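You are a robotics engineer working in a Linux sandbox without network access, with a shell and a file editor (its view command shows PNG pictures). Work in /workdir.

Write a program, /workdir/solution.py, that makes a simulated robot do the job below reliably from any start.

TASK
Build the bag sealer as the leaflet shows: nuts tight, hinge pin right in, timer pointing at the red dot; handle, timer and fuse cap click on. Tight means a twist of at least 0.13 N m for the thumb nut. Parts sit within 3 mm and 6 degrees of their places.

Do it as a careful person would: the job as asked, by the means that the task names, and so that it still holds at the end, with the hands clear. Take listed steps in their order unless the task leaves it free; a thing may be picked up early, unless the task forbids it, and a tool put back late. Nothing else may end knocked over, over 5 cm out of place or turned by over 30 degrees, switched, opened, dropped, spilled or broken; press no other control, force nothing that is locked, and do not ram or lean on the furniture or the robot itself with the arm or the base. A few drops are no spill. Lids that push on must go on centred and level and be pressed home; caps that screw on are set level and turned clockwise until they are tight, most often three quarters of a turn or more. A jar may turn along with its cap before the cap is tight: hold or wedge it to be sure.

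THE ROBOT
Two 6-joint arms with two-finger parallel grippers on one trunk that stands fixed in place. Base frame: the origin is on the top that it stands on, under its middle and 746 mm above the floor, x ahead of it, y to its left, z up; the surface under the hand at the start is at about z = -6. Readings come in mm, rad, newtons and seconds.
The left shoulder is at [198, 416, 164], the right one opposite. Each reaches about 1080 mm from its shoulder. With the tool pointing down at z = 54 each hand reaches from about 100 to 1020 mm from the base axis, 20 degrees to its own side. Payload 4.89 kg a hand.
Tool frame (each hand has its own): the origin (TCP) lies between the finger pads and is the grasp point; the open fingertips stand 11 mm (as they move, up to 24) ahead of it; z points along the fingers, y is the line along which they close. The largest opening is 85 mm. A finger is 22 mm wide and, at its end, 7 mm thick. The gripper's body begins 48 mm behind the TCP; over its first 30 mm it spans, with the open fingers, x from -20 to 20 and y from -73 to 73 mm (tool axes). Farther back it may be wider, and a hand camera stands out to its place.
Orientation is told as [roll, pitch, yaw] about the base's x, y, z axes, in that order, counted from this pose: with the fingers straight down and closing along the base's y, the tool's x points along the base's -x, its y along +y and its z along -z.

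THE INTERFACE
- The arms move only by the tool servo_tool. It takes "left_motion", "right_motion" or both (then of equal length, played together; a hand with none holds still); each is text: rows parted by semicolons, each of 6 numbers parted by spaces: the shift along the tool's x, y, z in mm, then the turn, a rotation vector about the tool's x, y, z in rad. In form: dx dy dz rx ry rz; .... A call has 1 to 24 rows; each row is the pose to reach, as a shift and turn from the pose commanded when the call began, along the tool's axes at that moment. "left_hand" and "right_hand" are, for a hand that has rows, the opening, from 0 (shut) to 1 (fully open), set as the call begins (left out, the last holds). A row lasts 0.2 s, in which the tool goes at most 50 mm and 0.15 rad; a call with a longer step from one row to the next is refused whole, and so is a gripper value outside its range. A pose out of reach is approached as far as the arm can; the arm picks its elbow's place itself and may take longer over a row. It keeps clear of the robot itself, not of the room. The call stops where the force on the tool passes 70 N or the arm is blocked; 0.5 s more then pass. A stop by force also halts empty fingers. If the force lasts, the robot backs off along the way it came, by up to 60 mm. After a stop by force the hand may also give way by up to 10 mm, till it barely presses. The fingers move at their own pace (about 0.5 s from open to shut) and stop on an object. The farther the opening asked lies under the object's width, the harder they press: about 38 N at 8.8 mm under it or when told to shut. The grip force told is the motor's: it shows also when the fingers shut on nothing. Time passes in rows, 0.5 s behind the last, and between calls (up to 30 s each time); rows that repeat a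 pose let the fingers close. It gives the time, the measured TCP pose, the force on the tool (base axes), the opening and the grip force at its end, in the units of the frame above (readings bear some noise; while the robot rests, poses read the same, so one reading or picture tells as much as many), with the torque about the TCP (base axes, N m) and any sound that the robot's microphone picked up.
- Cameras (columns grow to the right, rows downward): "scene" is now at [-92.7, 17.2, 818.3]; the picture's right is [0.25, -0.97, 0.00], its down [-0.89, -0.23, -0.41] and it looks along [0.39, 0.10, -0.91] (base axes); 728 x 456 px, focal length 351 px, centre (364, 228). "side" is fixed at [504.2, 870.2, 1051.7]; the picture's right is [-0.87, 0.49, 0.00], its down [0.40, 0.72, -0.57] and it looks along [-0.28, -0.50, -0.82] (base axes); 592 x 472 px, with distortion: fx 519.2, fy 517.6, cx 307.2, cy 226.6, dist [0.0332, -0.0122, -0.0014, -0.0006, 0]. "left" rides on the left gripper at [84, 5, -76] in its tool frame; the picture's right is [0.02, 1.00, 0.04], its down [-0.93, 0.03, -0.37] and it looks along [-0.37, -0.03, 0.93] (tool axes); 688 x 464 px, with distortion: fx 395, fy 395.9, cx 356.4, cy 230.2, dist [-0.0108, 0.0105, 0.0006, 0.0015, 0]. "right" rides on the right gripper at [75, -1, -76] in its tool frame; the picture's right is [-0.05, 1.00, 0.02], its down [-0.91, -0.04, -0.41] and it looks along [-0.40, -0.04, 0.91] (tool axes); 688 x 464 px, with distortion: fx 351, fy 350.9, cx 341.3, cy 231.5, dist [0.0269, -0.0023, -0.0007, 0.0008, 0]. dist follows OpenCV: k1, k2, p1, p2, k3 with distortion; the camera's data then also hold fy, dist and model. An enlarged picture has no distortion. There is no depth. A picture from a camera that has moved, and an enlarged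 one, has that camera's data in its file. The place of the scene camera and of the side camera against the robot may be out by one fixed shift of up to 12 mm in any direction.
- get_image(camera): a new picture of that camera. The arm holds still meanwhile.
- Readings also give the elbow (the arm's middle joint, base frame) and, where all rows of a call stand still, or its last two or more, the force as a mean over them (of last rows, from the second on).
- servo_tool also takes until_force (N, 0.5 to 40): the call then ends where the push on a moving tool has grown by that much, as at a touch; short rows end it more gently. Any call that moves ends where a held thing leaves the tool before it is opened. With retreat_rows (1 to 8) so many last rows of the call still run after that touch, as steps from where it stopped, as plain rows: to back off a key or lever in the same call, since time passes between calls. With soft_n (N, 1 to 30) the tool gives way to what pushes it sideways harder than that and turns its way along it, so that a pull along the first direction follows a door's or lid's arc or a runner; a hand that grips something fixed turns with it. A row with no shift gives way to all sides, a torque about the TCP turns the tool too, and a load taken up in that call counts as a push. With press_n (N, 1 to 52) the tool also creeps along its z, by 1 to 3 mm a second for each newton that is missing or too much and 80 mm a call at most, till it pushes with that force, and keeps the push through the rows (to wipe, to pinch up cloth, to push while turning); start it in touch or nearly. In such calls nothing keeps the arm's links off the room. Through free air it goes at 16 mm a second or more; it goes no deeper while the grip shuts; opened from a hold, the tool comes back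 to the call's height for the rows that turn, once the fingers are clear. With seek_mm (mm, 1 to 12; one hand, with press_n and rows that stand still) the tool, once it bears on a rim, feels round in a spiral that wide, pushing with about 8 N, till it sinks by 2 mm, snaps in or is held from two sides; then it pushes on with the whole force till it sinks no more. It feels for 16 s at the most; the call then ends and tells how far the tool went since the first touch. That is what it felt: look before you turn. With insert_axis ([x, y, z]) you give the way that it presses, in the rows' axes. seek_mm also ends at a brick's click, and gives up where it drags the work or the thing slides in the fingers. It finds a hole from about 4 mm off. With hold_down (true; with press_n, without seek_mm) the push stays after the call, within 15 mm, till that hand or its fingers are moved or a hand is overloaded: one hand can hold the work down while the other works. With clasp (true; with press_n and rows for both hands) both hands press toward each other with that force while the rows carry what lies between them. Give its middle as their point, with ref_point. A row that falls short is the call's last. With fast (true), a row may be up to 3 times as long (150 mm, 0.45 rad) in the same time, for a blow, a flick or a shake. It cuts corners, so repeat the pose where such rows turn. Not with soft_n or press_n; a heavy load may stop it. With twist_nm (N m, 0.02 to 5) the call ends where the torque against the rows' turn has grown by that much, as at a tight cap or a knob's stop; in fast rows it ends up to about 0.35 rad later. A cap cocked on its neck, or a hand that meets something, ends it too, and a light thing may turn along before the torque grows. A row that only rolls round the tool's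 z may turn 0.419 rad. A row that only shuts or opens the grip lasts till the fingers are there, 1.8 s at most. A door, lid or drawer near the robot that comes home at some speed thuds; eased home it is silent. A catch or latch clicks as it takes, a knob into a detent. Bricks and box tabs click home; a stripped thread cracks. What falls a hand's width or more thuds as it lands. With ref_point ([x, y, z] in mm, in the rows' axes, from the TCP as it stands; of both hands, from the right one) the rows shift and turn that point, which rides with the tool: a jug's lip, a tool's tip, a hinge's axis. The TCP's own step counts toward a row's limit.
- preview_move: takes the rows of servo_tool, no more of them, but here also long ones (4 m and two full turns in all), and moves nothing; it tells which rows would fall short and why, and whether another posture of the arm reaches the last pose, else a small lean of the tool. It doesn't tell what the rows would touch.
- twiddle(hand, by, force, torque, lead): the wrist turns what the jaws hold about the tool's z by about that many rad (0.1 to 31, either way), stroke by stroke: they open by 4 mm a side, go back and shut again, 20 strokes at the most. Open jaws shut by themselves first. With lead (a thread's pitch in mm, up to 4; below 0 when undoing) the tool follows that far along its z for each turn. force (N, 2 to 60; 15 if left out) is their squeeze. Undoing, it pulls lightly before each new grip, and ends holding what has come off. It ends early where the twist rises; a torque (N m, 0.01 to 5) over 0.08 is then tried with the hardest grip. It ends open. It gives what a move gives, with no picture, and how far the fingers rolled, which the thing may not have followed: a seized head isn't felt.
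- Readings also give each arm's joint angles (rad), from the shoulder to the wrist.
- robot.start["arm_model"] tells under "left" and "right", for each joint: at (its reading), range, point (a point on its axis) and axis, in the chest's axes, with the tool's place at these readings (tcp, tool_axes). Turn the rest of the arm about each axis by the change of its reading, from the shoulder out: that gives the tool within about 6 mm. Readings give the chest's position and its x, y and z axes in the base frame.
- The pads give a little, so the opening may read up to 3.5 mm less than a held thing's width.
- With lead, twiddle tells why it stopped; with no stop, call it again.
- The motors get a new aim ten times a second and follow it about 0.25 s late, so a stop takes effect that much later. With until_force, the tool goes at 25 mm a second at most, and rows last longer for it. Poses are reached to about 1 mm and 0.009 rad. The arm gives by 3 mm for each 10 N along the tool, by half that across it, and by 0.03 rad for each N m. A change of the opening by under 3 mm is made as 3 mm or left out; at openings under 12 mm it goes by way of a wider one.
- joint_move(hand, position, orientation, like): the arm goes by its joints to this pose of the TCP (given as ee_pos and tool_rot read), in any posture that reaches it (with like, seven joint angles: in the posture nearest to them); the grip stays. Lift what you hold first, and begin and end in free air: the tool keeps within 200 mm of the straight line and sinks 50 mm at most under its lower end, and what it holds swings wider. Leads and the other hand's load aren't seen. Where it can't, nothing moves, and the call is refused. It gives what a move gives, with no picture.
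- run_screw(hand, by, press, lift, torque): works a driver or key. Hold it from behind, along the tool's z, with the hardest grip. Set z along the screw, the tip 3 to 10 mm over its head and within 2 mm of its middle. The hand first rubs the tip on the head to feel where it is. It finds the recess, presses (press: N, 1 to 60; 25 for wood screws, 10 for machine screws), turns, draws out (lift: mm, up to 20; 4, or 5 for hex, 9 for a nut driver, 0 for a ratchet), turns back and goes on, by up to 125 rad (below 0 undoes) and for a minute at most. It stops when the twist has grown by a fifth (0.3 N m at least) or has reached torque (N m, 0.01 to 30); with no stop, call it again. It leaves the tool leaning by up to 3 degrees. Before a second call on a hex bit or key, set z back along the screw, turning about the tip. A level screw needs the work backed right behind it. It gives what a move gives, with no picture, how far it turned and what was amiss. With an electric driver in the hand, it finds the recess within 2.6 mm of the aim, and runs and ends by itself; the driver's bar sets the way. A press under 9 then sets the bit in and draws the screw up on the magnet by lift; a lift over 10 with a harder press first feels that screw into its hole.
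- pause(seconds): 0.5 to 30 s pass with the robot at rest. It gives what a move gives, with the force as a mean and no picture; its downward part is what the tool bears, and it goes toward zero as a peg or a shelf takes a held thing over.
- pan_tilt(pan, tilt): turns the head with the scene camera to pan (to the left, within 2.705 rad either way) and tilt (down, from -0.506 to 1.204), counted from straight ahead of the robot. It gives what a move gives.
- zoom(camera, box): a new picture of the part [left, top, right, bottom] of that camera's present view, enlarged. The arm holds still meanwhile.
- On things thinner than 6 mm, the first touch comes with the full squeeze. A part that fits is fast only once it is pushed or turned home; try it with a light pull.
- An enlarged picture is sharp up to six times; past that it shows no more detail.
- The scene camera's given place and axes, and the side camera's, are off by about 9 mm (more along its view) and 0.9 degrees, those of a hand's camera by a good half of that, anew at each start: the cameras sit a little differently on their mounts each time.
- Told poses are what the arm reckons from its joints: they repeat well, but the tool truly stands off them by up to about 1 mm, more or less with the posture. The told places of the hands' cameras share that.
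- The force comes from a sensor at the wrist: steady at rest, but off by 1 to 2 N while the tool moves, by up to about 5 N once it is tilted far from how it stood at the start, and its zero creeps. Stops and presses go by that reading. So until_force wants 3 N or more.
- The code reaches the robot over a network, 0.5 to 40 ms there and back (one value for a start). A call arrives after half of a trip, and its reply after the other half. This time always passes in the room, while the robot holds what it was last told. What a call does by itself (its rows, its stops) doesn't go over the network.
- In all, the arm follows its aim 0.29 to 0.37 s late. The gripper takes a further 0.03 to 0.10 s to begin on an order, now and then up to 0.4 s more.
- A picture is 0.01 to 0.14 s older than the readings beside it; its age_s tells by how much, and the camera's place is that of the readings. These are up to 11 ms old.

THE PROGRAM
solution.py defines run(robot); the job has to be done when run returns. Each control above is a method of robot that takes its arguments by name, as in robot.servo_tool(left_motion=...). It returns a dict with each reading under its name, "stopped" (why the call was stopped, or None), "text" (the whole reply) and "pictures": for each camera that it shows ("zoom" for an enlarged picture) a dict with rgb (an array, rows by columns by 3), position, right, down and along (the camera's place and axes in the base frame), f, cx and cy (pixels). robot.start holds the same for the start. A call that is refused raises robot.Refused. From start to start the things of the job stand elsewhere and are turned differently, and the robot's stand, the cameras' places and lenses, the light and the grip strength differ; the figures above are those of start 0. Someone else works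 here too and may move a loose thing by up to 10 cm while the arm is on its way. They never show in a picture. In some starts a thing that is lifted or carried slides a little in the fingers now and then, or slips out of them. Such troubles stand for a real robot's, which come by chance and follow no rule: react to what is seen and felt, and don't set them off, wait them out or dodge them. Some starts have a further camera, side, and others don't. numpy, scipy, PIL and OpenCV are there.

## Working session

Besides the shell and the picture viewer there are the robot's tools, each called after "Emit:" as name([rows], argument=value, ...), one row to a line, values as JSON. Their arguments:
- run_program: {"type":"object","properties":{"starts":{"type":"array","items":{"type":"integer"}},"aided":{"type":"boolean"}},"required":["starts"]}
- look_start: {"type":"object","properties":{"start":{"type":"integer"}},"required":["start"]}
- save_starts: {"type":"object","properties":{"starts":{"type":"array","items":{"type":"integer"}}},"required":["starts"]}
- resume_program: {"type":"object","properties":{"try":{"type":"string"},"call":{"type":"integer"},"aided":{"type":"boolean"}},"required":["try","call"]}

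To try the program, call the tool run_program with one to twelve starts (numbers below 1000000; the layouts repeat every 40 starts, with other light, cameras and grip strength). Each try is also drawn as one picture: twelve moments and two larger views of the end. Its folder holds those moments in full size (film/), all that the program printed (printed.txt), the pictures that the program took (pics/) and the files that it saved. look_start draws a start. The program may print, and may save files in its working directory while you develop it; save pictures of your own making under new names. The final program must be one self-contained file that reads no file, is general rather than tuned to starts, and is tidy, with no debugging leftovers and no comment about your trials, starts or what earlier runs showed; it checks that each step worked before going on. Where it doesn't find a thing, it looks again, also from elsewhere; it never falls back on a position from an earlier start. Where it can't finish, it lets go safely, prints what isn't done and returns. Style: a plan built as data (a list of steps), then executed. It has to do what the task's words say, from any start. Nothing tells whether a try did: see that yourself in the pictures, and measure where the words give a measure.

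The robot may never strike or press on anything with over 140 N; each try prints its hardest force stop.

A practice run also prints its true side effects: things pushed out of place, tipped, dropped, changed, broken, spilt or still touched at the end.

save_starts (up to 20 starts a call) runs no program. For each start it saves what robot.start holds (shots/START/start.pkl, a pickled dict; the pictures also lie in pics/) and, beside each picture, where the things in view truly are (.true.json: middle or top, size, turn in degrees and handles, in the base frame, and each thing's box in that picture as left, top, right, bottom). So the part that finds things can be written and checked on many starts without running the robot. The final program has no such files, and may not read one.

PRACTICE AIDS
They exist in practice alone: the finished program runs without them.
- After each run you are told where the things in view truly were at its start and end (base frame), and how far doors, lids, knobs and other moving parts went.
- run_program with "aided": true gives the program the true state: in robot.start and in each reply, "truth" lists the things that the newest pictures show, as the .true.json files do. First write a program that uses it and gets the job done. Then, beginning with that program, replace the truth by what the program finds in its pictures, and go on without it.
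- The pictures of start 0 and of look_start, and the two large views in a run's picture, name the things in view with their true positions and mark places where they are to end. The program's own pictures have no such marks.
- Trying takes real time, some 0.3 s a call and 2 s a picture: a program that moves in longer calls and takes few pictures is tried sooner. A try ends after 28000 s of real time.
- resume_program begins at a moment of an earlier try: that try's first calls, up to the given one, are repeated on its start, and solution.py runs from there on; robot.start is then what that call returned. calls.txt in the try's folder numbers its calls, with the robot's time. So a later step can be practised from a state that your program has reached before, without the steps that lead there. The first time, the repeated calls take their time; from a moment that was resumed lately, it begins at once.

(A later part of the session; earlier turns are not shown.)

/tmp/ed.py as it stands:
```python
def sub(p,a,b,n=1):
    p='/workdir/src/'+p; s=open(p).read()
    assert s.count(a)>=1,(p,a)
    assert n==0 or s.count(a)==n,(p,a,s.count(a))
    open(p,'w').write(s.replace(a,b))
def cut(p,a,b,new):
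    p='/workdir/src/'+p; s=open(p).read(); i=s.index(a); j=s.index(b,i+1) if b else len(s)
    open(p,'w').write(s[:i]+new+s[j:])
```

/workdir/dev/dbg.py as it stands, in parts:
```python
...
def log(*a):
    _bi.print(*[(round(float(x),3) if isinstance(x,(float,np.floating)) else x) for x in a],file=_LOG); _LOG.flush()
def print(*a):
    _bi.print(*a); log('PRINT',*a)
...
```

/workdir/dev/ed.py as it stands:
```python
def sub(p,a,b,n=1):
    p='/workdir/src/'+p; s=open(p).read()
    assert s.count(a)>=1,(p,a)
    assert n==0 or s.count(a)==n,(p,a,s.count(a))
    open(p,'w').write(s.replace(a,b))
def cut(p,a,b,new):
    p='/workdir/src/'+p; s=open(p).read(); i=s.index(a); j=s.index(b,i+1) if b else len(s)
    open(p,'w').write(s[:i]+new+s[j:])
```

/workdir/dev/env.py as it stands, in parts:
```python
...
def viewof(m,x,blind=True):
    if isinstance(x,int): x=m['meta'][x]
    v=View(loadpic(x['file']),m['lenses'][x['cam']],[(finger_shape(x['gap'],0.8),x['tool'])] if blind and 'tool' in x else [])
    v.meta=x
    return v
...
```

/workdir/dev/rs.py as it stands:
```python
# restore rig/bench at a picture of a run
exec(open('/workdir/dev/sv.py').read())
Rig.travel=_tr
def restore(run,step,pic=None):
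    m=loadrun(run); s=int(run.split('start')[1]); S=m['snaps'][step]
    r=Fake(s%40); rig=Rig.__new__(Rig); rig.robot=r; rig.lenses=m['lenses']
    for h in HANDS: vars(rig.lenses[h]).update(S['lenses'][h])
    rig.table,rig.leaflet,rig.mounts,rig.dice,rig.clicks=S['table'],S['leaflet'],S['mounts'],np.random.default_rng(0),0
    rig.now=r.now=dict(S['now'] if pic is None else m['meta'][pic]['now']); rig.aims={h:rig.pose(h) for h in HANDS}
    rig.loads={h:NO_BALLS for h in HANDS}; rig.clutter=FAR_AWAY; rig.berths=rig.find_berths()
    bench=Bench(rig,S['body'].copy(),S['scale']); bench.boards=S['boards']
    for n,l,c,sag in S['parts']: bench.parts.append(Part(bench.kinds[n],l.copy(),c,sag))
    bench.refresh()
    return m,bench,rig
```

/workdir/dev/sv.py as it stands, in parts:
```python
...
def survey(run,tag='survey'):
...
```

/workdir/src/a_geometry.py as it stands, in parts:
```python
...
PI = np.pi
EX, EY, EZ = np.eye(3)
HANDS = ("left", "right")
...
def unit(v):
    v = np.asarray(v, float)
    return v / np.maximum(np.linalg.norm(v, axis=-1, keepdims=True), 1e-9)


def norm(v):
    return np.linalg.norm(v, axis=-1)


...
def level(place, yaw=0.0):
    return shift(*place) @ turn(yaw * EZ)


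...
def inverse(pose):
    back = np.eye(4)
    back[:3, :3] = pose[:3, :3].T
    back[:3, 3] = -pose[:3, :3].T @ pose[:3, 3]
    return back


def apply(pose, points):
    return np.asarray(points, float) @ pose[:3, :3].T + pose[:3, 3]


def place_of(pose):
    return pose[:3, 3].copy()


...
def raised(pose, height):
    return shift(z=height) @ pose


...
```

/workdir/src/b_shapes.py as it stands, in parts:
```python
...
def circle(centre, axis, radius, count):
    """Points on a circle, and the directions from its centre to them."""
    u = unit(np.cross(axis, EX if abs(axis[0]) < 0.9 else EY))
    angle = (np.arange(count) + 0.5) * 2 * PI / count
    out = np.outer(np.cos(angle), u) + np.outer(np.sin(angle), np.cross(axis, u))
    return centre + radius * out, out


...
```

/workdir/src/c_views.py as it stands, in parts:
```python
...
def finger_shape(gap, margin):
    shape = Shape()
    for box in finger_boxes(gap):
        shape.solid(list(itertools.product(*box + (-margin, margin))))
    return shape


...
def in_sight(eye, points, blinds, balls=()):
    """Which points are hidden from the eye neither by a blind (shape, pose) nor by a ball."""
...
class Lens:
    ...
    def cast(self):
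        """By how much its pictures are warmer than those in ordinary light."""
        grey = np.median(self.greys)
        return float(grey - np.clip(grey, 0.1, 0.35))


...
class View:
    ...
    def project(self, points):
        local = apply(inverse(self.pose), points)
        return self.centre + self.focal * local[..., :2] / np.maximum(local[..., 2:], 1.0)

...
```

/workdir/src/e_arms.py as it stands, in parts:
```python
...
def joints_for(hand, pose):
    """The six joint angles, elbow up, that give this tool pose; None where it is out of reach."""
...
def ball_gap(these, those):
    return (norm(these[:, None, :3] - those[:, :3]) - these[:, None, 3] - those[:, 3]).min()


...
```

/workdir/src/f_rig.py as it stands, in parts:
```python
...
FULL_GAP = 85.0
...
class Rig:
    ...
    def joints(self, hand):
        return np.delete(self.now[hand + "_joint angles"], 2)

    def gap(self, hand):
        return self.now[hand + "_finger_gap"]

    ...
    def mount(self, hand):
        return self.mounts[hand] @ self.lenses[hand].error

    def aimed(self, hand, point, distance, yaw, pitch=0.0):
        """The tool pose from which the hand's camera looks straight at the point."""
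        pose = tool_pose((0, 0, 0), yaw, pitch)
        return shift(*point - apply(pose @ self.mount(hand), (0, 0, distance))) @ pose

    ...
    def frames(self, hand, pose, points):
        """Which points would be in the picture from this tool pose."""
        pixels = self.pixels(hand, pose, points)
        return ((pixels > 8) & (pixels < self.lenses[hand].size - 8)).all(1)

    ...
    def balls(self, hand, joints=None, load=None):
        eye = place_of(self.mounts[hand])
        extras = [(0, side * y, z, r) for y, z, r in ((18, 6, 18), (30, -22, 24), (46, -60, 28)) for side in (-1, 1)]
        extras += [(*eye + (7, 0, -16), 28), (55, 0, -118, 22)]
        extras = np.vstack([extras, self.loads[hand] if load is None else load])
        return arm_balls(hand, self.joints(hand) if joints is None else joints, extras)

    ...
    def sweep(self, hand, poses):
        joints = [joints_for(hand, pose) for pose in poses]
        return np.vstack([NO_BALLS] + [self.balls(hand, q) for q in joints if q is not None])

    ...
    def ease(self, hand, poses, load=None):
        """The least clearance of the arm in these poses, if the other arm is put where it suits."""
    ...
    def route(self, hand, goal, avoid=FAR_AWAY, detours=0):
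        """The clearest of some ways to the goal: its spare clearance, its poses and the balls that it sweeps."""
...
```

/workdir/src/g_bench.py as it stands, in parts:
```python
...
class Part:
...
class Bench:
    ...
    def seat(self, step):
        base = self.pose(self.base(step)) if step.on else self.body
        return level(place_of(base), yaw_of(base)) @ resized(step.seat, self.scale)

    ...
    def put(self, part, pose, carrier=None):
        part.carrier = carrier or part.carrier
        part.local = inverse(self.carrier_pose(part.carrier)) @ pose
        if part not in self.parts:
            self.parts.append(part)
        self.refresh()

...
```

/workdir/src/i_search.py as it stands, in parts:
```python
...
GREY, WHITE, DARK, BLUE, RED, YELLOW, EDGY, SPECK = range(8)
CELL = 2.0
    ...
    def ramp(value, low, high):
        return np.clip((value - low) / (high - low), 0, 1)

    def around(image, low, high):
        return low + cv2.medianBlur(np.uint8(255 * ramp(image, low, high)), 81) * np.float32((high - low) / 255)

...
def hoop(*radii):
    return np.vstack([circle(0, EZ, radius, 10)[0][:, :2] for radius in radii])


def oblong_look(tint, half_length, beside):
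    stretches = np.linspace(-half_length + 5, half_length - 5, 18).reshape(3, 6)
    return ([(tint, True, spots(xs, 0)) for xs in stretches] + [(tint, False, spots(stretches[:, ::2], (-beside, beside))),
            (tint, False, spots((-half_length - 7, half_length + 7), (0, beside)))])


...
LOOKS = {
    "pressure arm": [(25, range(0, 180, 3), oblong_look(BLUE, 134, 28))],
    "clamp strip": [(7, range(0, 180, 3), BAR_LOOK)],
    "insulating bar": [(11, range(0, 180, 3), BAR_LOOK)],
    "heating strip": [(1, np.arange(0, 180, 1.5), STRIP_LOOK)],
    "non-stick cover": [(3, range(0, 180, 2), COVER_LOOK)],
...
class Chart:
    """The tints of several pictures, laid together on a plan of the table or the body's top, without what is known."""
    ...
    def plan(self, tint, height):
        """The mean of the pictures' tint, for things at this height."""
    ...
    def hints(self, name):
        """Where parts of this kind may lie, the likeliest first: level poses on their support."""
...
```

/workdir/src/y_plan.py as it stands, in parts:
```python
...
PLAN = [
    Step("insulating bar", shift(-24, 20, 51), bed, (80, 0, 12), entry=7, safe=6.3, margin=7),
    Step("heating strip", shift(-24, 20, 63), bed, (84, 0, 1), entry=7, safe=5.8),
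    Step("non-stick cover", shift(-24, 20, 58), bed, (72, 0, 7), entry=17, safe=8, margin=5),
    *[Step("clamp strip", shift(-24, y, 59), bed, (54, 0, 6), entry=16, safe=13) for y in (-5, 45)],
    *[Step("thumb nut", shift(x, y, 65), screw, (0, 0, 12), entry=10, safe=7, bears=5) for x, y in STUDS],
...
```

```bash
cd /workdir; sed -n '1,/======= 0 /p' runs/020_start436/log.txt | grep "hint\|EXAM\|MISS" | cut -c1-150 | head -50; sed -n '1,/^def look_down/p' src/i_search.py
```

```text
hint pressure arm 0.958 [ 288.49 -401.52   -2.59]
EXAMINED pressure arm -> pressure arm 0.798 0.504 1552 aside 4.856 low -0.547 up [-0. -0.  1.] sag 0.0 shown True 0.47 [0.82, 0.85]
hint pressure arm 0.861 [ 285.87 -413.4    -2.59]
hint pressure arm 0.635 [ 189.36 -382.31   -2.59]
hint pressure arm 0.631 [ 295.11 -389.85   13.41]
hint pressure arm 0.612 [ 180.21 -365.8     5.41]
hint pressure arm 0.51 [ 198.5  -360.76    5.41]
hint clamp strip 0.99 [ 280.98 -200.85   13.41]
EXAMINED clamp strip -> insulating bar 0.78 0.759 1099 aside 1.189 low 15.604 up [-0.  0.  1.] sag 0.0 shown True 0.47 [0.83, 0.75]
hint clamp strip 0.955 [372.97 254.96  13.41]
EXAMINED clamp strip -> clamp strip 0.859 0.526 1064 aside 3.651 low 16.508 up [ 0. -0.  1.] sag 0.0 shown True 0.47 [0.86, 0.86]
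hint clamp strip 0.911 [371.38 301.1   13.41]
EXAMINED clamp strip -> clamp strip 0.851 0.628 1063 aside 2.613 low 16.118 up [0. 0. 1.] sag 0.0 shown True 0.47 [0.86, 0.86]
hint clamp strip 0.584 [ 295.59 -189.6    -2.59]
hint clamp strip 0.482 [364.03 275.45  -2.59]
hint clamp strip 0.479 [ 209.4  -191.09   13.41]
hint clamp strip 0.474 [395.88 271.78  -2.59]
hint non-stick cover 0.872 [ 291.51 -267.5    13.41]
EXAMINED non-stick cover -> non-stick cover 0.761 0.665 3174 aside 0.707 low 15.469 up [0. 0. 1.] sag -0.737 shown True 0.47 [0.86, 0.72]
hint non-stick cover 0.699 [370.33 281.13   5.41]
hint non-stick cover 0.692 [368.03 237.19   5.41]
hint non-stick cover 0.69 [ 294.55 -247.63   13.41]
hint non-stick cover 0.688 [ 299.7  -225.87   13.41]
hint non-stick cover 0.682 [283.8  349.75  -2.59]
hint fuse cap 0.992 [434.43 395.93  -2.59]
EXAMINED fuse cap -> fuse cap 0.874 0.866 264 aside 1.067 low 8.61 up [-0. -0.  1.] sag 0.0 shown True 0.47 [0.9, 0.87]
hint fuse cap 0.607 [433.69 381.95  13.41]
hint fuse cap 0.468 [433.16 410.02  -2.59]
hint arm handle 0.955 [502.38 202.11  -2.59]
EXAMINED arm handle -> arm handle 0.803 0.801 514 aside 3.533 low 8.563 up [-0.  0.  1.] sag 0.0 shown True 0.47 [0.87, 0.78]
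hint arm handle 0.87 [  30.41 -319.9     5.41]
hint arm handle 0.762 [ 108.2  -325.98   -2.59]
hint arm handle 0.754 [152.41 326.6   -2.59]
hint arm handle 0.743 [  31.14 -305.92   13.41]
hint arm handle 0.736 [ 145.66 -490.17   -2.59]
hint timer knob 0.949 [247.73 425.75   5.41]
EXAMINED timer knob -> timer knob 0.856 0.817 281 aside 1.87 low 8.788 up [0. 0. 1.] sag 0.0 shown True 0.47 [0.94, 0.89]
hint timer knob 0.649 [ -66.76 -148.58   13.41]
hint timer knob 0.555 [249.   411.66  13.41]
hint timer knob 0.531 [-62.99 -76.68  13.41]
hint timer knob 0.469 [233.86 428.48  -2.59]
hint timer knob 0.465 [261.71 425.01  13.41]
hint hinge pin 0.992 [499.09 330.46   5.41]
EXAMINED hinge pin -> hinge pin 0.781 0.582 360 aside 0.67 low 8.825 up [-1.  0.  0.] sag 0.0 shown True 0.47 [0.78, 0.79]
hint hinge pin 0.864 [ 152.26 -402.39   -2.59]
hint hinge pin 0.838 [ 148.89 -390.2    -2.59]
hint hinge pin 0.813 [ 153.63 -414.48   -2.59]
hint hinge pin 0.773 [  30.31 -321.9    13.41]
hint hinge pin 0.772 [ 152.69 -432.46   -2.59]
hint thumb nut 0.977 [361.25 451.84  -2.59]
# ---------------------------------------------------------------- searching for loose parts

GREY, WHITE, DARK, BLUE, RED, YELLOW, EDGY, SPECK = range(8)
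CELL = 2.0
SEARCHED = ((-TABLE_DEPTH + 10, -20), (-TABLE_WIDTH / 2 + 10, TABLE_WIDTH / 2 - 10))
SUPPORTS = (0, 8, 16)       # the table, a board on it, the rails on a board
SURVEY = [(x, y) for y, xs in ((-170, (-560, -385, -210)), (-380, (-210, -385, -560)),
                               (170, (-560, -385, -210)), (380, (-210, -385, -560))) for x in xs]
OUTSKIRTS = [(x, y) for y, xs in ((0, (-600, -380)), (-270, (-300, -480, -690)), (-540, (-650, -400, -150)),
                                  (270, (-300, -480, -690)), (540, (-650, -400, -150))) for x in xs]


def ground_of(view, height):
    """Where the ray of every fourth pixel meets this height."""
    return view.on_level(plan_grid((1.5, view.size[1]), (1.5, view.size[0]), 4, 0)[..., 1::-1], height)


@lru_cache(maxsize=len(OUTSKIRTS))
def tints(view):
    """How much each pixel has of each tint, from 0 to 255, mostly against the wood around it."""
    def ramp(value, low, high):
        return np.clip((value - low) / (high - low), 0, 1)

    def around(image, low, high):
        return low + cv2.medianBlur(np.uint8(255 * ramp(image, low, high)), 81) * np.float32((high - low) / 255)

    colours, softer = (np.log(cv2.GaussianBlur(np.float32(view.rgb), (0, 0), blur) + 8) for blur in (0.7, 1.4))
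    light, red, yellow = colours.mean(2), colours[..., 0] - colours[..., 1], colours[..., 1] - colours[..., 2]
    warm, lighter = red + yellow - view.lens.cast(), light - around(light, 2, 6)
    wood, smooth = around(warm, 0.33, 2), cv2.GaussianBlur(warm, (0, 0), 1.0)
    grey = ramp(wood - warm, 0.06 + 0.08 * wood, 0.14 + 0.25 * wood) * ramp(warm, -0.3, -0.15)
    rim = np.sort([np.roll(smooth, step, (0, 1)) for step in np.rint(hoop(8)).astype(int)], 0)[2]
    slope = np.sqrt(sum(norm(change) ** 2 for change in np.gradient(softer, axis=(0, 1))))
    shares = [grey, grey * ramp(lighter, 0, 0.3), grey * ramp(lighter, 0.3, -0.1), ramp(warm, 0.15, -0.2),
              ramp(red - around(red, -0.5, 1.5), 0.2, 0.4), ramp(yellow - red - around(yellow - red, -0.5, 1.5), 0.1, 0.4),
              ramp(slope - np.median(slope), 0.012, 0.04), ramp(rim - smooth, 0.05, 0.25) * ramp(warm, -0.3, -0.15)]
    return [np.uint8(255 * share + 0.5) for share in shares]


def spots(xs, ys):
    return np.array(list(itertools.product(np.ravel(xs), np.ravel(ys))), float)


def hoop(*radii):
    return np.vstack([circle(0, EZ, radius, 10)[0][:, :2] for radius in radii])


def oblong_look(tint, half_length, beside):
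    stretches = np.linspace(-half_length + 5, half_length - 5, 18).reshape(3, 6)
    return ([(tint, True, spots(xs, 0)) for xs in stretches] + [(tint, False, spots(stretches[:, ::2], (-beside, beside))),
            (tint, False, spots((-half_length - 7, half_length + 7), (0, beside)))])


def blob_look(tint, within, beyond):
    return [(tint, True, hoop(within / 2)), (tint, True, hoop(within)), (tint, False, hoop(beyond))]


ALONG = np.linspace(-85, 85, 8)
BAR_LOOK = oblong_look(WHITE, 93, 14)
COVER_LOOK = ([(EDGY, True, spots(ALONG, y)) for y in (-31.7, (-10, 10), 31.7)]
              + [(EDGY, True, spots(x, (-26, -18, 0, 18, 26))) for x in (-94, 94)]
              + [(EDGY, True, spots((-69, -65, 65, 69), (-24, 24))), (EDGY, False, spots(ALONG[2:6], (-23, 0, 23))),
                 (GREY, False, spots(ALONG[2:6], (-25, -12, 0, 12, 25)))])
STRIP_LOOK = oblong_look(GREY, 98, 8)[:4] + [(YELLOW, True, hoop(4.5) + (x, 0)) for x in (-105.5, 105.5)]
PIN_LOOK = [(YELLOW, True, hoop(4) + (18, 0)), (GREY, True, spots(np.arange(-22, 8, 4), 0)),
            (YELLOW, False, hoop(14) + (18, 0)), (GREY, False, spots((-36, -42, -48), 0))]
# How the kinds look from above, the plainest first: at what height, in which turns, and where tints are there or wanting.
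LOOKS = {
    "pressure arm": [(25, range(0, 180, 3), oblong_look(BLUE, 134, 28))],
    "clamp strip": [(7, range(0, 180, 3), BAR_LOOK)],
    "insulating bar": [(11, range(0, 180, 3), BAR_LOOK)],
    "heating strip": [(1, np.arange(0, 180, 1.5), STRIP_LOOK)],
    "non-stick cover": [(3, range(0, 180, 2), COVER_LOOK)],
    "fuse cap": [(15, [0], blob_look(RED, 7, 22))],
    "arm handle": [(25, [0], blob_look(DARK, 13, 27))],
    "timer knob": [(15, [0], blob_look(WHITE, 9.5, 21))],
    "hinge pin": [(7, range(0, 360, 15), PIN_LOOK)],
    "thumb nut": [(7, [0], blob_look(DARK, 6.5, 15))],
    "ceramic fuse": [(31, [0], blob_look(SPECK, 1.6, 7)), (3, range(0, 180, 15), oblong_look(SPECK, 16, 8))],
}


class Chart:
    """The tints of several pictures, laid together on a plan of the table or the body's top, without what is known."""

    def __init__(self, bench, views, on_body=False):
        self.table, self.size, self.masks, self.plans = bench.rig.table, bench.scale / USUAL_SCALE, {}, {}
        self.supports = (DECK * bench.scale + 4,) if on_body else SUPPORTS
        self.grid = plan_grid(*SEARCHED, CELL, 0)
        body, *known = bench.things()
        known += [(LEAFLET_STAND, bench.rig.leaflet @ shift(-12, side * 14)) for side in (-1, 1)]
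        for view in views:
            points = ground_of(view, bench.height)
            seen = view.sees(points, known) & (view.sees(points, [body]) != on_body)
            self.masks[view] = cv2.resize(np.float32(ndimage.binary_erosion(seen)), tuple(view.size))

    def plan(self, tint, height):
        """The mean of the pictures' tint, for things at this height."""
        if (tint, height) not in self.plans:
            total = np.zeros((*self.grid.shape[:2], 2), np.float32)
            for view, mask in self.masks.items():
                pixels = view.size * spots((0.3, 0.7), (0.3, 0.7))
                local = apply(inverse(self.table), view.on_level(pixels, self.table[2, 3] + height))
                warp = cv2.getPerspectiveTransform(np.float32(pixels), np.float32((local - self.grid[0, 0])[:, 1::-1] / CELL))
                total += cv2.warpPerspective(np.dstack([mask * tints(view)[tint] / 255, mask]), warp, self.grid.shape[1::-1])
            self.plans[tint, height] = total[..., 0] / (total[..., 1] + 0.05)
        return self.plans[tint, height]

    def matches(self, height, yaw, look):
        """The cells in which the plan has this look, and how clearly."""
        cells, product = None, 1.0
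        for tint, wanted, points in look:
            plan, steps = self.plan(tint, height), np.rint(self.size * points @ turn(yaw * EZ)[:2, :2].T / CELL).astype(int)
            if cells is None:
                cells = np.argwhere(sum(np.roll(plan, -step, (0, 1)) for step in steps) > 0.3 * len(steps))
            share = plan[tuple(np.clip(cells[:, None] + steps, 0, np.array(plan.shape) - 1).T)].mean(0)
            product = product * (0.04 + 0.96 * (share if wanted else (1 - share) ** 2))
            cells, product = cells[product > 0.45 ** len(look)], product[product > 0.45 ** len(look)]
        return cells, product ** (1 / len(look))

    def hints(self, name):
        """Where parts of this kind may lie, the likeliest first: level poses on their support."""
        found = [np.zeros((0, 5))]
        for (height, degrees, look), support in itertools.product(LOOKS[name], self.supports):
            for yaw in np.radians(degrees):
                cells, scores = self.matches(support + height, yaw, look)
                found.append(np.c_[scores, self.grid[tuple(cells.T)] + support * EZ, np.full(len(cells), yaw)])
        found = np.vstack(found)
        while len(found):
            score, *place, yaw = found[found[:, 0].argmax()]
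            away = found[:, 1:4] - place
            reach = max(SHAPES[name].radius * 0.7, 12)
            found = found[(np.abs(away @ heading(yaw)) > reach) | (np.abs(away @ heading(yaw + PI / 2)) > 12)]
            yield score, self.table @ level(place, yaw)


def look_down(bench, point, distance=330):
```

```bash
cd /workdir; sed -n '/^def look_again/,/^def search/p' src/i_search.py; cat dev/t49.py
```

```text
def look_again(bench, hand, point, way):
    """Swing the hand round the point, along this level way if it can, for a view from another side; tells whether it did."""
    rig = bench.rig
    way = way * np.sign(way @ (point - place_of(rig.pose(hand) @ rig.mount(hand))) + 1e-6)
    poses = [turned_about(rig.pose(hand), point, angle * axis)
             for axis in (np.cross(way, EZ), way) for angle in (0.55, -0.55, 0.35, -0.35)]
    for pose in sorted(poses, key=lambda pose: lean(pose) > 0.8):
        if in_sight(place_of(pose @ rig.mount(hand)), point[None], bench.things()[:1]).all() and rig.ease(hand, [pose]) > 15 and (
                rig.route(hand, pose)[0] >= 0 and ball_gap(rig.sweep(hand, [pose])[TRUNK_BALLS:], rig.clutter) > 10):
            rig.travel(hand, pose, settle=1)
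            return True
    return False


def rests(kind, hint, leaning=False):
    """The poses in which a part may lie at the hint's place: flat, or leaning on something."""
    if kind.round and leaning:
        turns = [spin @ turn(slope * EY) for spin in SPINS[::4] for slope in (0.5, 1.1, PI - 0.5)]
    elif kind.round:
        turns = [np.eye(4), turn(PI * EX)] + [spin @ turn(PI / 2 * EY) for spin in SPINS[::2]]
    else:
        rolls = {round(2 / PI * np.arctan2(grasp.pose[1, 2], -grasp.pose[2, 2])) % 4 for grasp in kind.grasps}
        turns = [turn(yaw * EZ) @ turn(slope * EY) @ turn(roll * PI / 2 * EX) for roll in rolls
                 for yaw in (0, PI)[:1 + (len(kind.twins) == 1)] for slope in ((-0.06, 0.06) if leaning else (0,))]
    poses = [turned @ shift(*-kind.shape.middle) for turned in turns]
    return [hint @ raised(pose, -apply(pose, kind.shape.corners)[:, 2].min()) for pose in poses]


def recognise(bench, kinds, hint, views):
    """The kind and the fit that best explain what the views show at the hint's place."""
    blinds, found = bench.things(), []
    for leaning in (False, True):
        for kind in kinds:
            play = 0.2 if leaning and kind.round else 0.03
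            rough = [fit_edges(kind.shape, pose, views, (6, 6, 6, play, play, 0.2), (7, 5, 3, 2, 1), 2, blinds)
                     for pose in rests(kind, hint, leaning)]
            found += [(kind, fit_part(kind, fit.pose, views, blinds, (2, 1, 0.5), fit.sag)) for fit in sorted(rough, key=merit)[-4:]]
        kind, fit = max(found, key=lambda rival: merit(rival[1]))
        flips = [fit.pose @ turned_about(np.eye(4), kind.shape.middle, PI * axis) for axis in np.eye(3)]
        found += [(kind, fit_part(kind, pose, views, blinds)) for pose in flips if kind.name == "pressure arm"]
        kind, fit = max(found, key=lambda rival: merit(rival[1]) * (1 + 0.02 * rival[1].pose[2, 2]))
        if fit.score > 0.66:
            break
    log("  rivals", [(k.name[:4], round(float(f.pose[2, 2]), 1), round(float(f.score), 2), f.count) for k, f in sorted(found, key=lambda f: -merit(f[1]))[:5]])  # DEV
    fit.pose = oriented(kind, max((fit.pose @ twin for twin in kind.twins), key=lambda pose: pose[2, 2]), views, blinds)
    return kind, fit


LEDGE = Shape().box((0, 10), (-8, 8), (-8, 0))


def ledges_near(bench, part, views):
    """The stretches of a board's edge that all views show beside a small part on the table: as (shape, pose)."""
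    middle, ledges = (*apply(bench.pose(part), part.kind.shape.middle)[:2], bench.height + SUPPORTS[1]), []
    points, cells = middle + plan_grid((-42, 42), (-42, 42), 0.5, 0), plan_grid((4, 32), (-21, 21), 0.5, 0)
    yaws, rises = np.arange(120) * PI / 60, np.inf
    for view in views:
        seen = ndimage.binary_erosion(view.sees(points, bench.things()), iterations=3)[..., None]
        changes = seen * np.float32(np.gradient(np.log(sample(view.tones(2), view.project(points)) + 8), axis=(0, 1)))
        across = [sample(np.tensordot(np.float32(heading(yaw)[:2]), changes, 1), 2 * apply(turn(yaw * EZ), cells)[..., 1::-1] + 84)
                  for yaw in yaws]
        rises = np.minimum(rises, norm(np.median(np.reshape(across, (len(yaws), len(cells), 3, -1, 3)), 3)))
    rises += np.minimum(rises, np.median(rises, 2, keepdims=True))
    rises *= rises > 0.19
    while rises.any():
        index, row = np.unravel_index(rises.sum(2).argmax(), rises.shape[:2])
        log("  ledge", np.degrees(yaws[index]), cells[row, 0, 0], rises[index, row])  # DEV
        ledges += [(LEDGE, level(middle, yaws[index]) @ shift(cells[row, 0, 0], y))
                   for y, rise in zip((-14, 0, 14), rises[index, row]) if rise]
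        rises[np.abs(wrap(yaws - yaws[index])) < 0.6] = 0
    return ledges


def examine(bench, name, hint):
    """Look closely from two sides at a place where a part of this kind may lie, and note the part if it is there."""
    kinds = [bench.kinds[other] for other in LOOKS if LOOKS[other][0][2] is LOOKS[name][0][2]]
    pose = rests(bench.kinds[name], hint)[0]
    point = apply(pose, bench.kinds[name].shape.middle)
    hand = look_down(bench, point, 240 if kinds[0].round else 300)
    views = [bench.rig.look(hand, apply(pose, bench.kinds[name].shape.corners), 22)]
    kind, fit = recognise(bench, kinds, hint, views)
    if fit.score < 0.4:
        log("EXAMINED", name, "->", kind.name, fit.score, fit.weakest, fit.count, "aside")  # DEV
        return
    needed = 0.47 if look_again(bench, hand, point, unit((fit.pose[:3, 2] + 0.2 * fit.pose[:3, 1]) * (1, 1, 0))) else 0.65
    latest = close_ups(bench, hand, kind, fit.pose, 20 if kind.round else 14)
    kind, fit = recognise(bench, kinds, hint, views + latest)
    corners = apply(fit.pose, kind.shape.corners)
    aside, low = norm((apply(fit.pose, kind.shape.middle) - point)[:2]), corners[:, 2].min()
    shown = all(backing(kind, fit, some, bench.things()) > needed and some[0].sees(corners, bench.things()).mean() > 0.25
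                for some in (views, latest))
    log("EXAMINED", name, "->", kind.name, fit.score, fit.weakest, fit.count, "aside", aside, "low", low - bench.height, "up", fit.pose[2, :3], "sag", fit.sag, "shown", shown, needed, [round(float(backing(kind, fit, some, bench.things())), 2) for some in (views, latest)])  # DEV
    if shown and fit.score > 0.43 and aside < 14 and bench.height - 3.5 < low < hint[2, 3] + 22 and bench.missing(kind.name):
        part = Part(kind, fit.pose, sag=fit.sag)
        bench.put(part, fit.pose)
        if kind.round and low < bench.height + 4.5:
            bench.ledges += ledges_near(bench, part, views)


def take_stock(bench, views, on_body):
    """Examine what these pictures show of the parts that are missing."""
    for name in filter(bench.missing, LOOKS):
        for score, hint in itertools.islice(Chart(bench, views, on_body).hints(name), bench.missing(name) + 5):
            log("hint", name, score, place_of(hint))  # DEV
            if score > 0.52 and bench.missing(name) and clearance(apply(hint, [(0, 0, 5)]), bench.things()[1:]) > 0:
                with suppress(Trouble):
                    examine(bench, name, hint)


def search(bench, names):
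# rank and score of the true parts among the hints, optionally under other light
exec(open('/workdir/dev/sv.py').read())
for run in sys.argv[2:]:
  for gains in eval(sys.argv[1]):
    m,b,V=survey(run); V=[v for v in V if v.focal[0]<600 and 'zoom' not in v.meta['file']][:12]; A=[]
    for l in m['lenses'].values(): l.greys=[]
    for v in V:
        v.rgb=np.uint8(np.clip(v.rgb*np.array(gains),0,255))
        v.lens.greys.append(np.median(warmth(sample(v.rgb,v.project(apply(v.meta['tool'],[(11,s*45.5,z) for s in (-1,1) for z in range(-16,6,3)])))+0.0)))
        for t in v.meta['truth'] or []:
            if t['name'] in b.kinds and not any(u['name']==t['name'] and norm(np.array(u['centre'])-t['centre'])<8 for u in A): A.append(t)
    out=[]
    for n in LOOKS:
        T=[t for t in A if t['name']==n]; H=list(itertools.islice(Chart(b,V).hints(n),12))
        for t in T:
            r=[(i,s) for i,(s,h) in enumerate(H) if norm(place_of(h)[:2]-t['centre'][:2])<14]
            if not r or r[0][0]>=len(T)+1 or r[0][1]<0.66: out.append(f"{n[:6]}:{(r[0][0],round(float(r[0][1]),2)) if r else None}")
        for t in T:
            P=true_pose(b,t); b.put(Part(b.kinds[n],P),P)
    print(run[9:],gains,len(A),*out,flush=True)
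```

```bash
cd /workdir/dev; cat sv.py | head -40; cat > t51.py <<'E'
exec(open('/workdir/dev/rs.py').read())
m,b,rig=restore('020_start436',0)
ids=[i for i,x in enumerate(m['meta']) if x['tag']=='survey'][:12]
V=[viewof(m,i) for i in ids]
print([ (h,len(l.greys),l.cast()) for h,l in m['lenses'].items() if h in HANDS])
c=Chart(b,V)
P=apply(inverse(rig.table),(369,223,0)); i,j=((P-c.grid[0,0])[:2]/CELL).astype(int)
ims=[np.hstack([c.plan(t,h)[i-80:i+80,j-40:j+40] for t in (GREY,YELLOW) for h in (9,17)])]
cv2.imwrite('/tmp/a.png',cv2.resize(np.uint8(255*np.clip(ims[0],0,1)),None,fx=3,fy=3,interpolation=0))
best=sorted(V,key=lambda v:norm(v.project(np.array([[369,223,16.]]))[0]-v.size/2))[:2]
a=cv2.imread('/tmp/a.png'); top=np.hstack([v.rgb[...,::-1] for v in best]); a=cv2.resize(a,(top.shape[1],int(a.shape[0]*top.shape[1]/a.shape[1]*0.7)))
cv2.imwrite('/tmp/m.png',np.vstack([top,a]))
print(list(itertools.islice(c.hints('heating strip'),3)))
E
python3 t51.py 2>&1 | tail -5
```

```text
exec(open('/workdir/dev/env.py').read()); exec(open('/workdir/dev/fake.py').read())
log=lambda *a:None
RUNS=['010_start24','010_start7']+[f'011_start{s}' for s in (3,5,6,7,11,14,17,28)]+sorted(os.path.basename(d) for d in glob.glob('/workdir/runs/012_*'))
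def survey(run,tag='survey'):
    m=loadrun(run); s=int(run.split('start')[1]); r=Fake(s%40); rig=Rig.__new__(Rig); rig.robot=r; rig.now=r.now; rig.lenses=m['lenses']; rig.table=m['table']; rig.leaflet=m['leaflet']; rig.mounts={}; rig.dice=np.random.default_rng(0)
    for x in m['meta']:
        if x['cam'] in HANDS and x['cam'] not in rig.mounts: rig.mounts[x['cam']]=inverse(inverse(x['base'])@x['tool'])@told_pose(loadpic(x['file']))
    bench=Bench(rig,m['body'],m['scale']); V=[]
    for x in m['meta']:
        if x['tag']==tag and x['cam'] in HANDS:
            rig.now=x['now']; h=x['cam']
            V.append(View(loadpic(x['file']),rig.lenses[h],[(finger_shape(rig.gap(k),0.8),rig.pose(k)) for k in HANDS],np.vstack([rig.bulk(OTHER[h]),rig.balls(h)[:TRUNK_BALLS]]))); V[-1].meta=x
    for v in V:
        if v.focal[0]<600: v.lens.greys.append(np.median(warmth(sample(v.rgb,v.project(apply(v.meta['tool'],[(11,s*45.5,z) for s in (-1,1) for z in range(-16,6,3)])))+0.0)))
    return m,bench,V
def true_pose(bench,t):
    n=t['name']; k=bench.kinds[n]; H={'timer knob':18,'fuse cap':24}.get(n)
    return level(t['centre'],np.radians(t['yaw']))@shift(z=-(H*bench.scale/2 if H else k.shape.middle[2]))
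       [   0.  ,    0.  ,    1.  ,    5.41],
       [   0.  ,    0.  ,    0.  ,    1.  ]])), (np.float64(0.5213292241096497), array([[  -0.1 ,   -0.99,    0.  ,  103.49],
       [   0.99,   -0.1 ,    0.  , -415.86],
       [   0.  ,    0.  ,    1.  ,    5.41],
       [   0.  ,    0.  ,    0.  ,    1.  ]]))]
```

View /tmp/m.png

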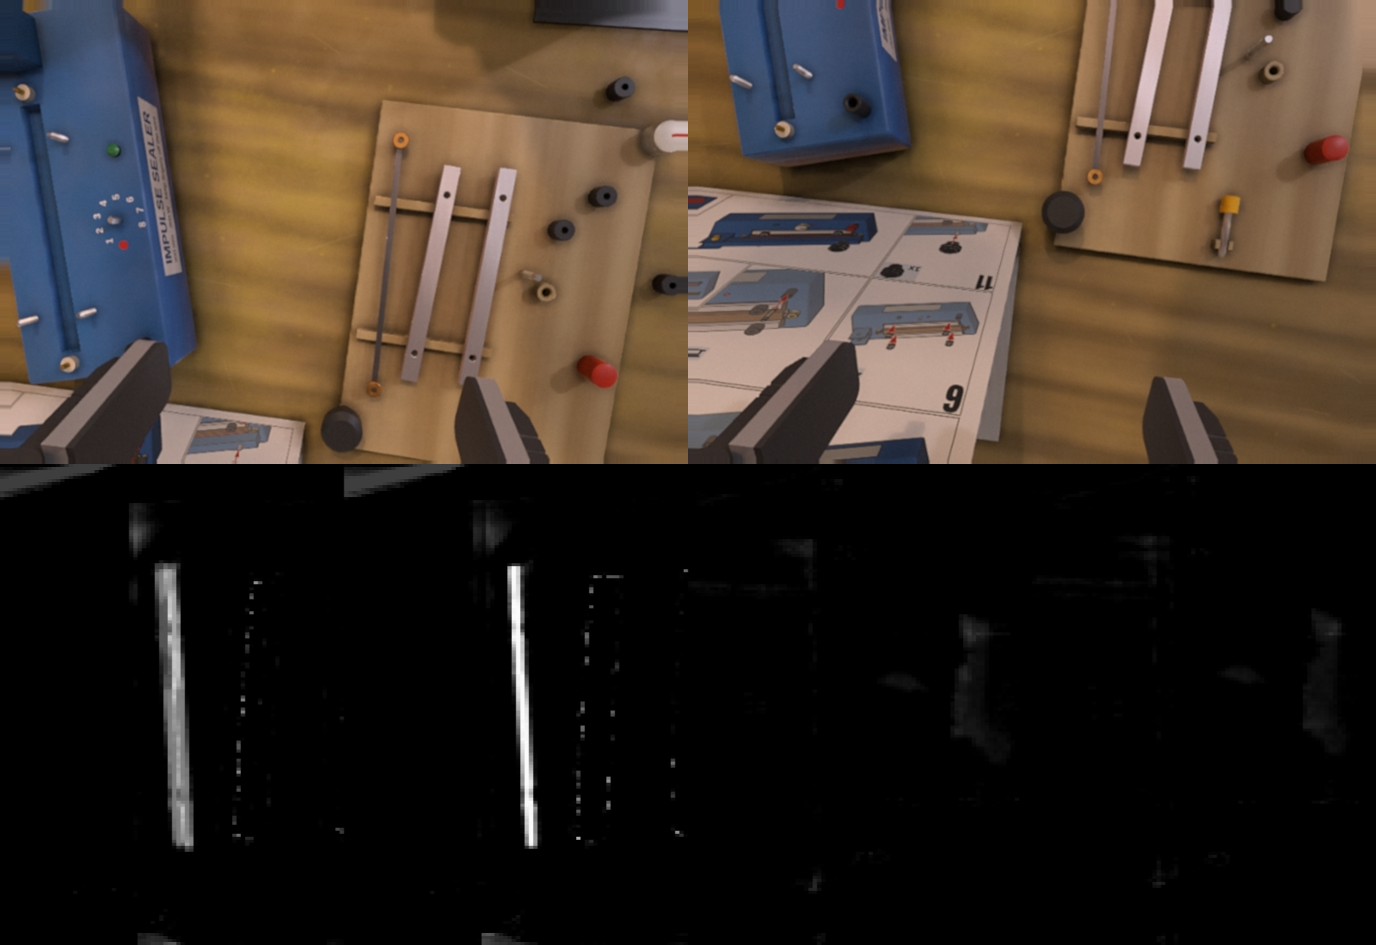

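```bash
cd /workdir; python3 - <<'E'
import sys; sys.path.insert(0,'/workdir/dev')
from ed import *
sub('i_search.py','STRIP_LOOK = oblong_look(GREY, 98, 8)[:4] + [(YELLOW, True, hoop(4.5) + (x, 0)) for x in (-105.5, 105.5)]','STRIP_LOOK = oblong_look(GREY, 99, 8) + [(EDGY, True, hoop(3, 6) + (x, 0)) for x in (-105.5, 105.5)]')
sub('i_search.py','ramp(yellow - red - around(yellow - red, -0.5, 1.5), 0.1, 0.4)','ramp(yellow - around(yellow, -0.5, 1.5), 0.15, 0.5)')
E
cd dev; cat > t52.py <<'E'
# rank and score of the parts (as found in the run) among the hints
exec(open('/workdir/dev/sv.py').read())
NAMES=sys.argv[1].split(',')
for run in sys.argv[2:]:
    m,b,V=survey(run); V=[v for v in V if v.focal[0]<600 and 'zoom' not in v.meta['file']][:12]
    A=[(n,l) for n,l,c,s in m['snaps'][0]['parts']]
    if run.endswith('436'): A.append(('heating strip',level((369,223,14),PI)))
    out=[]
    for n in LOOKS:
        T=[l for k,l in A if k==n]
        if any(w in n for w in NAMES):
            H=list(itertools.islice(Chart(b,V).hints(n),8))
            for l in T:
                r=[(i,s) for i,(s,h) in enumerate(H) if norm(place_of(h)[:2]-apply(l,b.kinds[n].shape.middle)[:2])<14]
                out.append(f"{n[:6]}:{(r[0][0],round(float(r[0][1]),2)) if r else None}")
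            out.append('next %.2f'%(H[len(T)][0] if len(H)>len(T) else 0))
        for l in T: b.put(Part(b.kinds[n],l),l)
    print(run[9:],len(A),*out,flush=True)
E
cd ../runs; A=$(ls -d 020_* 016_*); B=$(ls -d 019_* 015_*); cd ../dev; (timeout 560 python3 t52.py heat,pin $A > /tmp/o1 2>&1 &) ; timeout 560 python3 t52.py heat,pin $B > /tmp/o2 2>&1; sleep 5; paste /tmp/o1 /tmp/o2 | sed 's/heatin/h/g;s/hinge /p/g'
```

```text
240 5 next 0.98 p:(0, 0.96) next 0.90	201 15 h:(0, 0.97) next 0.64 p:(0, 0.98) next 0.60
242 15 h:(0, 0.94) next 0.79 p:(0, 0.96) next 0.84	205 15 h:(0, 0.97) next 0.75 p:(0, 0.96) next 0.71
244 15 h:(0, 0.97) next 0.73 p:(0, 0.99) next 0.79	206 15 h:(0, 0.98) next 0.72 p:(0, 0.97) next 0.87
245 15 h:(0, 0.94) next 0.67 p:(0, 0.93) next 0.74	207 15 h:(0, 0.96) next 0.58 p:(0, 0.98) next 0.65
249 15 h:(0, 0.97) next 0.81 p:(0, 0.97) next 0.83	208 15 h:(0, 0.98) next 0.64 p:(0, 0.99) next 0.77
253 14 h:(0, 0.96) next 0.63 p:(0, 0.9) next 0.79	210 15 h:(0, 0.97) next 0.67 p:(0, 0.88) next 0.80
255 15 h:(0, 0.96) next 0.70 p:(0, 0.95) next 0.84	212 15 h:(0, 0.97) next 0.72 p:(0, 0.98) next 0.46
256 15 h:(0, 0.94) next 0.69 p:(0, 0.97) next 0.57	214 15 h:(0, 0.98) next 0.73 p:(0, 0.95) next 0.81
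258 15 h:(0, 0.96) next 0.72 p:(0, 0.98) next 0.82	217 14 h:(0, 0.97) next 0.65 p:(0, 0.92) next 0.53
259 15 h:(0, 0.98) next 0.71 p:(0, 0.99) next 0.88	219 15 h:(0, 0.94) next 0.68 p:(0, 0.96) next 0.91
277 15 h:(0, 0.95) next 0.78 p:(0, 0.98) next 0.84	237 15 h:(0, 0.97) next 0.77 p:(0, 0.99) next 0.76
279 15 h:(0, 0.98) next 0.72 p:(0, 0.99) next 0.85	239 15 h:(0, 0.97) next 0.64 p:(0, 0.99) next 0.56
400 15 h:(0, 0.96) next 0.74 p:(0, 0.96) next 0.53	240 6 next 0.98 p:(0, 0.95) next 0.92
414 15 h:(0, 0.98) next 0.75 p:(1, 0.94) next 0.94	253 15 h:(0, 0.96) next 0.63 p:(0, 0.93) next 0.80
415 15 h:(0, 0.97) next 0.72 p:(0, 0.94) next 0.73	300 15 h:(0, 0.98) next 0.73 p:(0, 0.97) next 0.93
416 15 h:(0, 0.93) next 0.71 p:(0, 0.97) next 0.85	301 15 h:(0, 0.97) next 0.64 p:(0, 0.98) next 0.87
420 15 h:(0, 0.97) next 0.71 p:(0, 0.98) next 0.75	302 15 h:(0, 0.97) next 0.77 p:(0, 0.96) next 0.78
421 15 h:(0, 0.97) next 0.64 p:(0, 0.97) next 0.78	303 15 h:(0, 0.96) next 0.82 p:(0, 0.98) next 0.83
430 15 h:(0, 0.98) next 0.67 p:(0, 0.99) next 0.90	306 15 h:(0, 0.98) next 0.73 p:(0, 0.88) next 0.83
433 15 h:(0, 0.94) next 0.79 p:(0, 0.96) next 0.93	307 15 h:(0, 0.98) next 0.70 p:(0, 0.99) next 0.63
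434 15 h:(0, 0.97) next 0.73 p:(0, 0.86) next 0.77	309 15 h:(0, 0.96) next 0.73 p:(0, 0.99) next 0.73
435 15 h:(0, 0.93) next 0.79 p:(0, 0.92) next 0.57	310 15 h:(0, 0.98) next 0.75 p:(0, 0.97) next 0.82
436 15 h:(0, 0.96) next 0.69 p:(0, 0.99) next 0.88	311 15 h:(0, 0.97) next 0.72 p:(0, 0.98) next 0.67
438 15 h:(0, 0.98) next 0.73 p:(0, 0.93) next 0.79	312 15 h:(0, 0.98) next 0.68 p:(0, 0.99) next 0.61
```

```bash
cd /workdir/runs; cat 01[569]*/log.txt 020*/log.txt | grep "EXAMINED.*shown True" | sed 's/.*-> //' | awk '{k=$1" "$2; print k,$4}' | sort -k1,2 -k3n | awk '{k=$1" "$2; n[k]++; if(n[k]<=6) s[k]=s[k]" "$3} END{for(k in s) print k,n[k],s[k]}'; grep -n "pic" 020_start414/log.txt | awk -F: '{print}' | sed -n '1p' >/dev/null; grep -A2 "#218 " 020_start414/log.txt | cut -c1-60; python3 - <<'E'
import glob,re,collections
C=collections.Counter(); T=collections.Counter()
for f in sorted(glob.glob('020_*/log.txt')):
    n=0
    for l in open(f):
        if l.startswith('====='): step=' '.join(l.split()[2:4])
        if l.startswith('  body '): n+=1
        if l.startswith('  part '):
            T[step]+=1
            if n<2: C[step,f[9:12]]+=1
            n=0
print(C)
E
```

```text
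pressure arm 52  0.172 0.222 0.381 0.421 0.435 0.441
non-stick cover 48  0.264 0.416 0.451 0.457 0.483 0.512
hinge pin 48  0.434 0.458 0.462 0.483 0.491 0.501
timer knob 47  0.542 0.544 0.63 0.787 0.793 0.795
heating strip 56  0.316 0.323 0.365 0.454 0.518 0.548
thumb nut 191  0.11 0.624 0.637 0.642 0.652 0.654
arm handle 51  0.621 0.623 0.628 0.654 0.659 0.678
fuse cap 48  0.656 0.68 0.688 0.689 0.716 0.717
insulating bar 48  0.387 0.529 0.573 0.575 0.578 0.581
clamp strip 93  0.445 0.476 0.522 0.526 0.573 0.585
ceramic fuse 46  0.257 0.669 0.675 0.69 0.697 0.712
   #218 t=312.5 servo l n=1 p=[320.8,-187.5,127.0] r=[0.0,-0
   #219 t=315.5 servo hand=85.0 r n=2 p=[562.6,-385.2,277.2]
   pic 121 left [0, 0, 688, 464]
Counter({('heating strip', '400'): 16, ('thumb nut', '430'): 6, ('thumb nut', '421'): 4, ('heating strip', '414'): 3, ('thumb nut', '415'): 1, ('thumb nut', '433'): 1, ('thumb nut', '434'): 1, ('thumb nut', '438'): 1})
```

```bash
cd /workdir/dev; cat > t53.py <<'E'
exec(open('/workdir/dev/rs.py').read())
m,bench,rig=restore('020_start414',1,121)
step=PLAN[1]; part=[p for p in bench.parts if p.kind.name==step.name][0]
hand='left';watcher='right';kind=part.kind
bench.put(part,raised(bench.seat(step),45),'left'); part.hand='left'
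pose=raised(bench.seat(step),10); t=lambda h: raised(rig.pose(hand),h-45); poses=[t(10),t(0),t(70)]
needed, foci = rig.sweep(hand, [rig.pose(hand), *poses]), apply(pose, kind.foci)
points = (foci[:, None] + circle(3 * EZ, EZ, 9, 6)[0]).reshape(-1, 3)
blinds, bulk = [(finger_shape(rig.gap(hand), 0), poses[0]), (bench.shape, bench.body)], rig.bulk(hand, joints_for(hand, poses[0]))
centre, own_eye = foci.mean(0), place_of(poses[0] @ rig.mount(hand))
print(rig.joints('right'),rig.joints('left'),own_eye)
for d in (230,300,400):
  for pitch in (-0.3,-0.55,-0.8):
    out=[]
    for k,yaw in enumerate(np.arange(16)*PI/8):
        view=v=rig.aimed(watcher,centre,d,yaw,pitch); j=joints_for(watcher,v)
        if j is None: continue
        eye=place_of(view @ rig.mount(watcher))
        seen = rig.frames(watcher, view, points) & in_sight(eye, points, blinds + [(finger_shape(FULL_GAP, 4), view)], bulk)
        spread = norm(np.cross(*unit(np.array([eye - centre, own_eye - centre]) @ pose[:3, :3] * (kind.round, 1, 1))))
        e=rig.ease(watcher,[v]); g=ball_gap(rig.balls(watcher,j),needed)
        if e>12 and g>32: out.append(f'{k}:s{seen.mean():.1f}/{spread:.2f}/j{j[0]:.1f}/R{rig.route(watcher,v,needed)[0]:.0f},{rig.route(watcher,v,needed,20)[0]:.0f}')
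    print(d,pitch,' '.join(out))
E
python3 t53.py 2>&1 | tail -11
```

```text
[-0.2   0.    1.75  1.75  1.57  1.56] [ 0.96  0.47  1.55  2.04  1.57 -0.26] [ 301.1  -113.83  174.11]
230 -0.3 
230 -0.55 
230 -0.8 
300 -0.3 
300 -0.55 0:s1.0/0.85/j1.0/R-81,-55 4:s0.5/0.58/j-0.7/R3,3 5:s0.7/0.11/j-0.4/R29,29 6:s0.5/0.41/j-0.2/R33,33 7:s0.7/0.67/j-0.0/R34,34
300 -0.8 0:s1.0/0.96/j1.3/R-83,-49 5:s0.6/0.13/j-0.6/R16,16 6:s0.8/0.67/j-0.3/R25,25
400 -0.3 0:s1.0/0.68/j0.9/R-81,-76 1:s1.0/0.72/j0.4/R-75,12 4:s0.5/0.42/j-0.6/R16,16 5:s0.5/0.11/j-0.4/R48,48 6:s0.5/0.23/j-0.2/R45,45 7:s0.5/0.46/j-0.0/R43,43
400 -0.55 0:s1.0/0.85/j1.4/R-87,-52 4:s0.5/0.58/j-1.0/R19,19 5:s0.7/0.11/j-0.6/R39,39 6:s0.5/0.41/j-0.3/R43,43 7:s0.7/0.67/j-0.1/R6,6 15:s0.7/0.76/j1.3/R-94,-53
400 -0.8 0:s1.0/0.96/j1.7/R-94,-26 5:s0.6/0.13/j-0.7/R34,34 6:s0.8/0.67/j-0.4/R18,18
```

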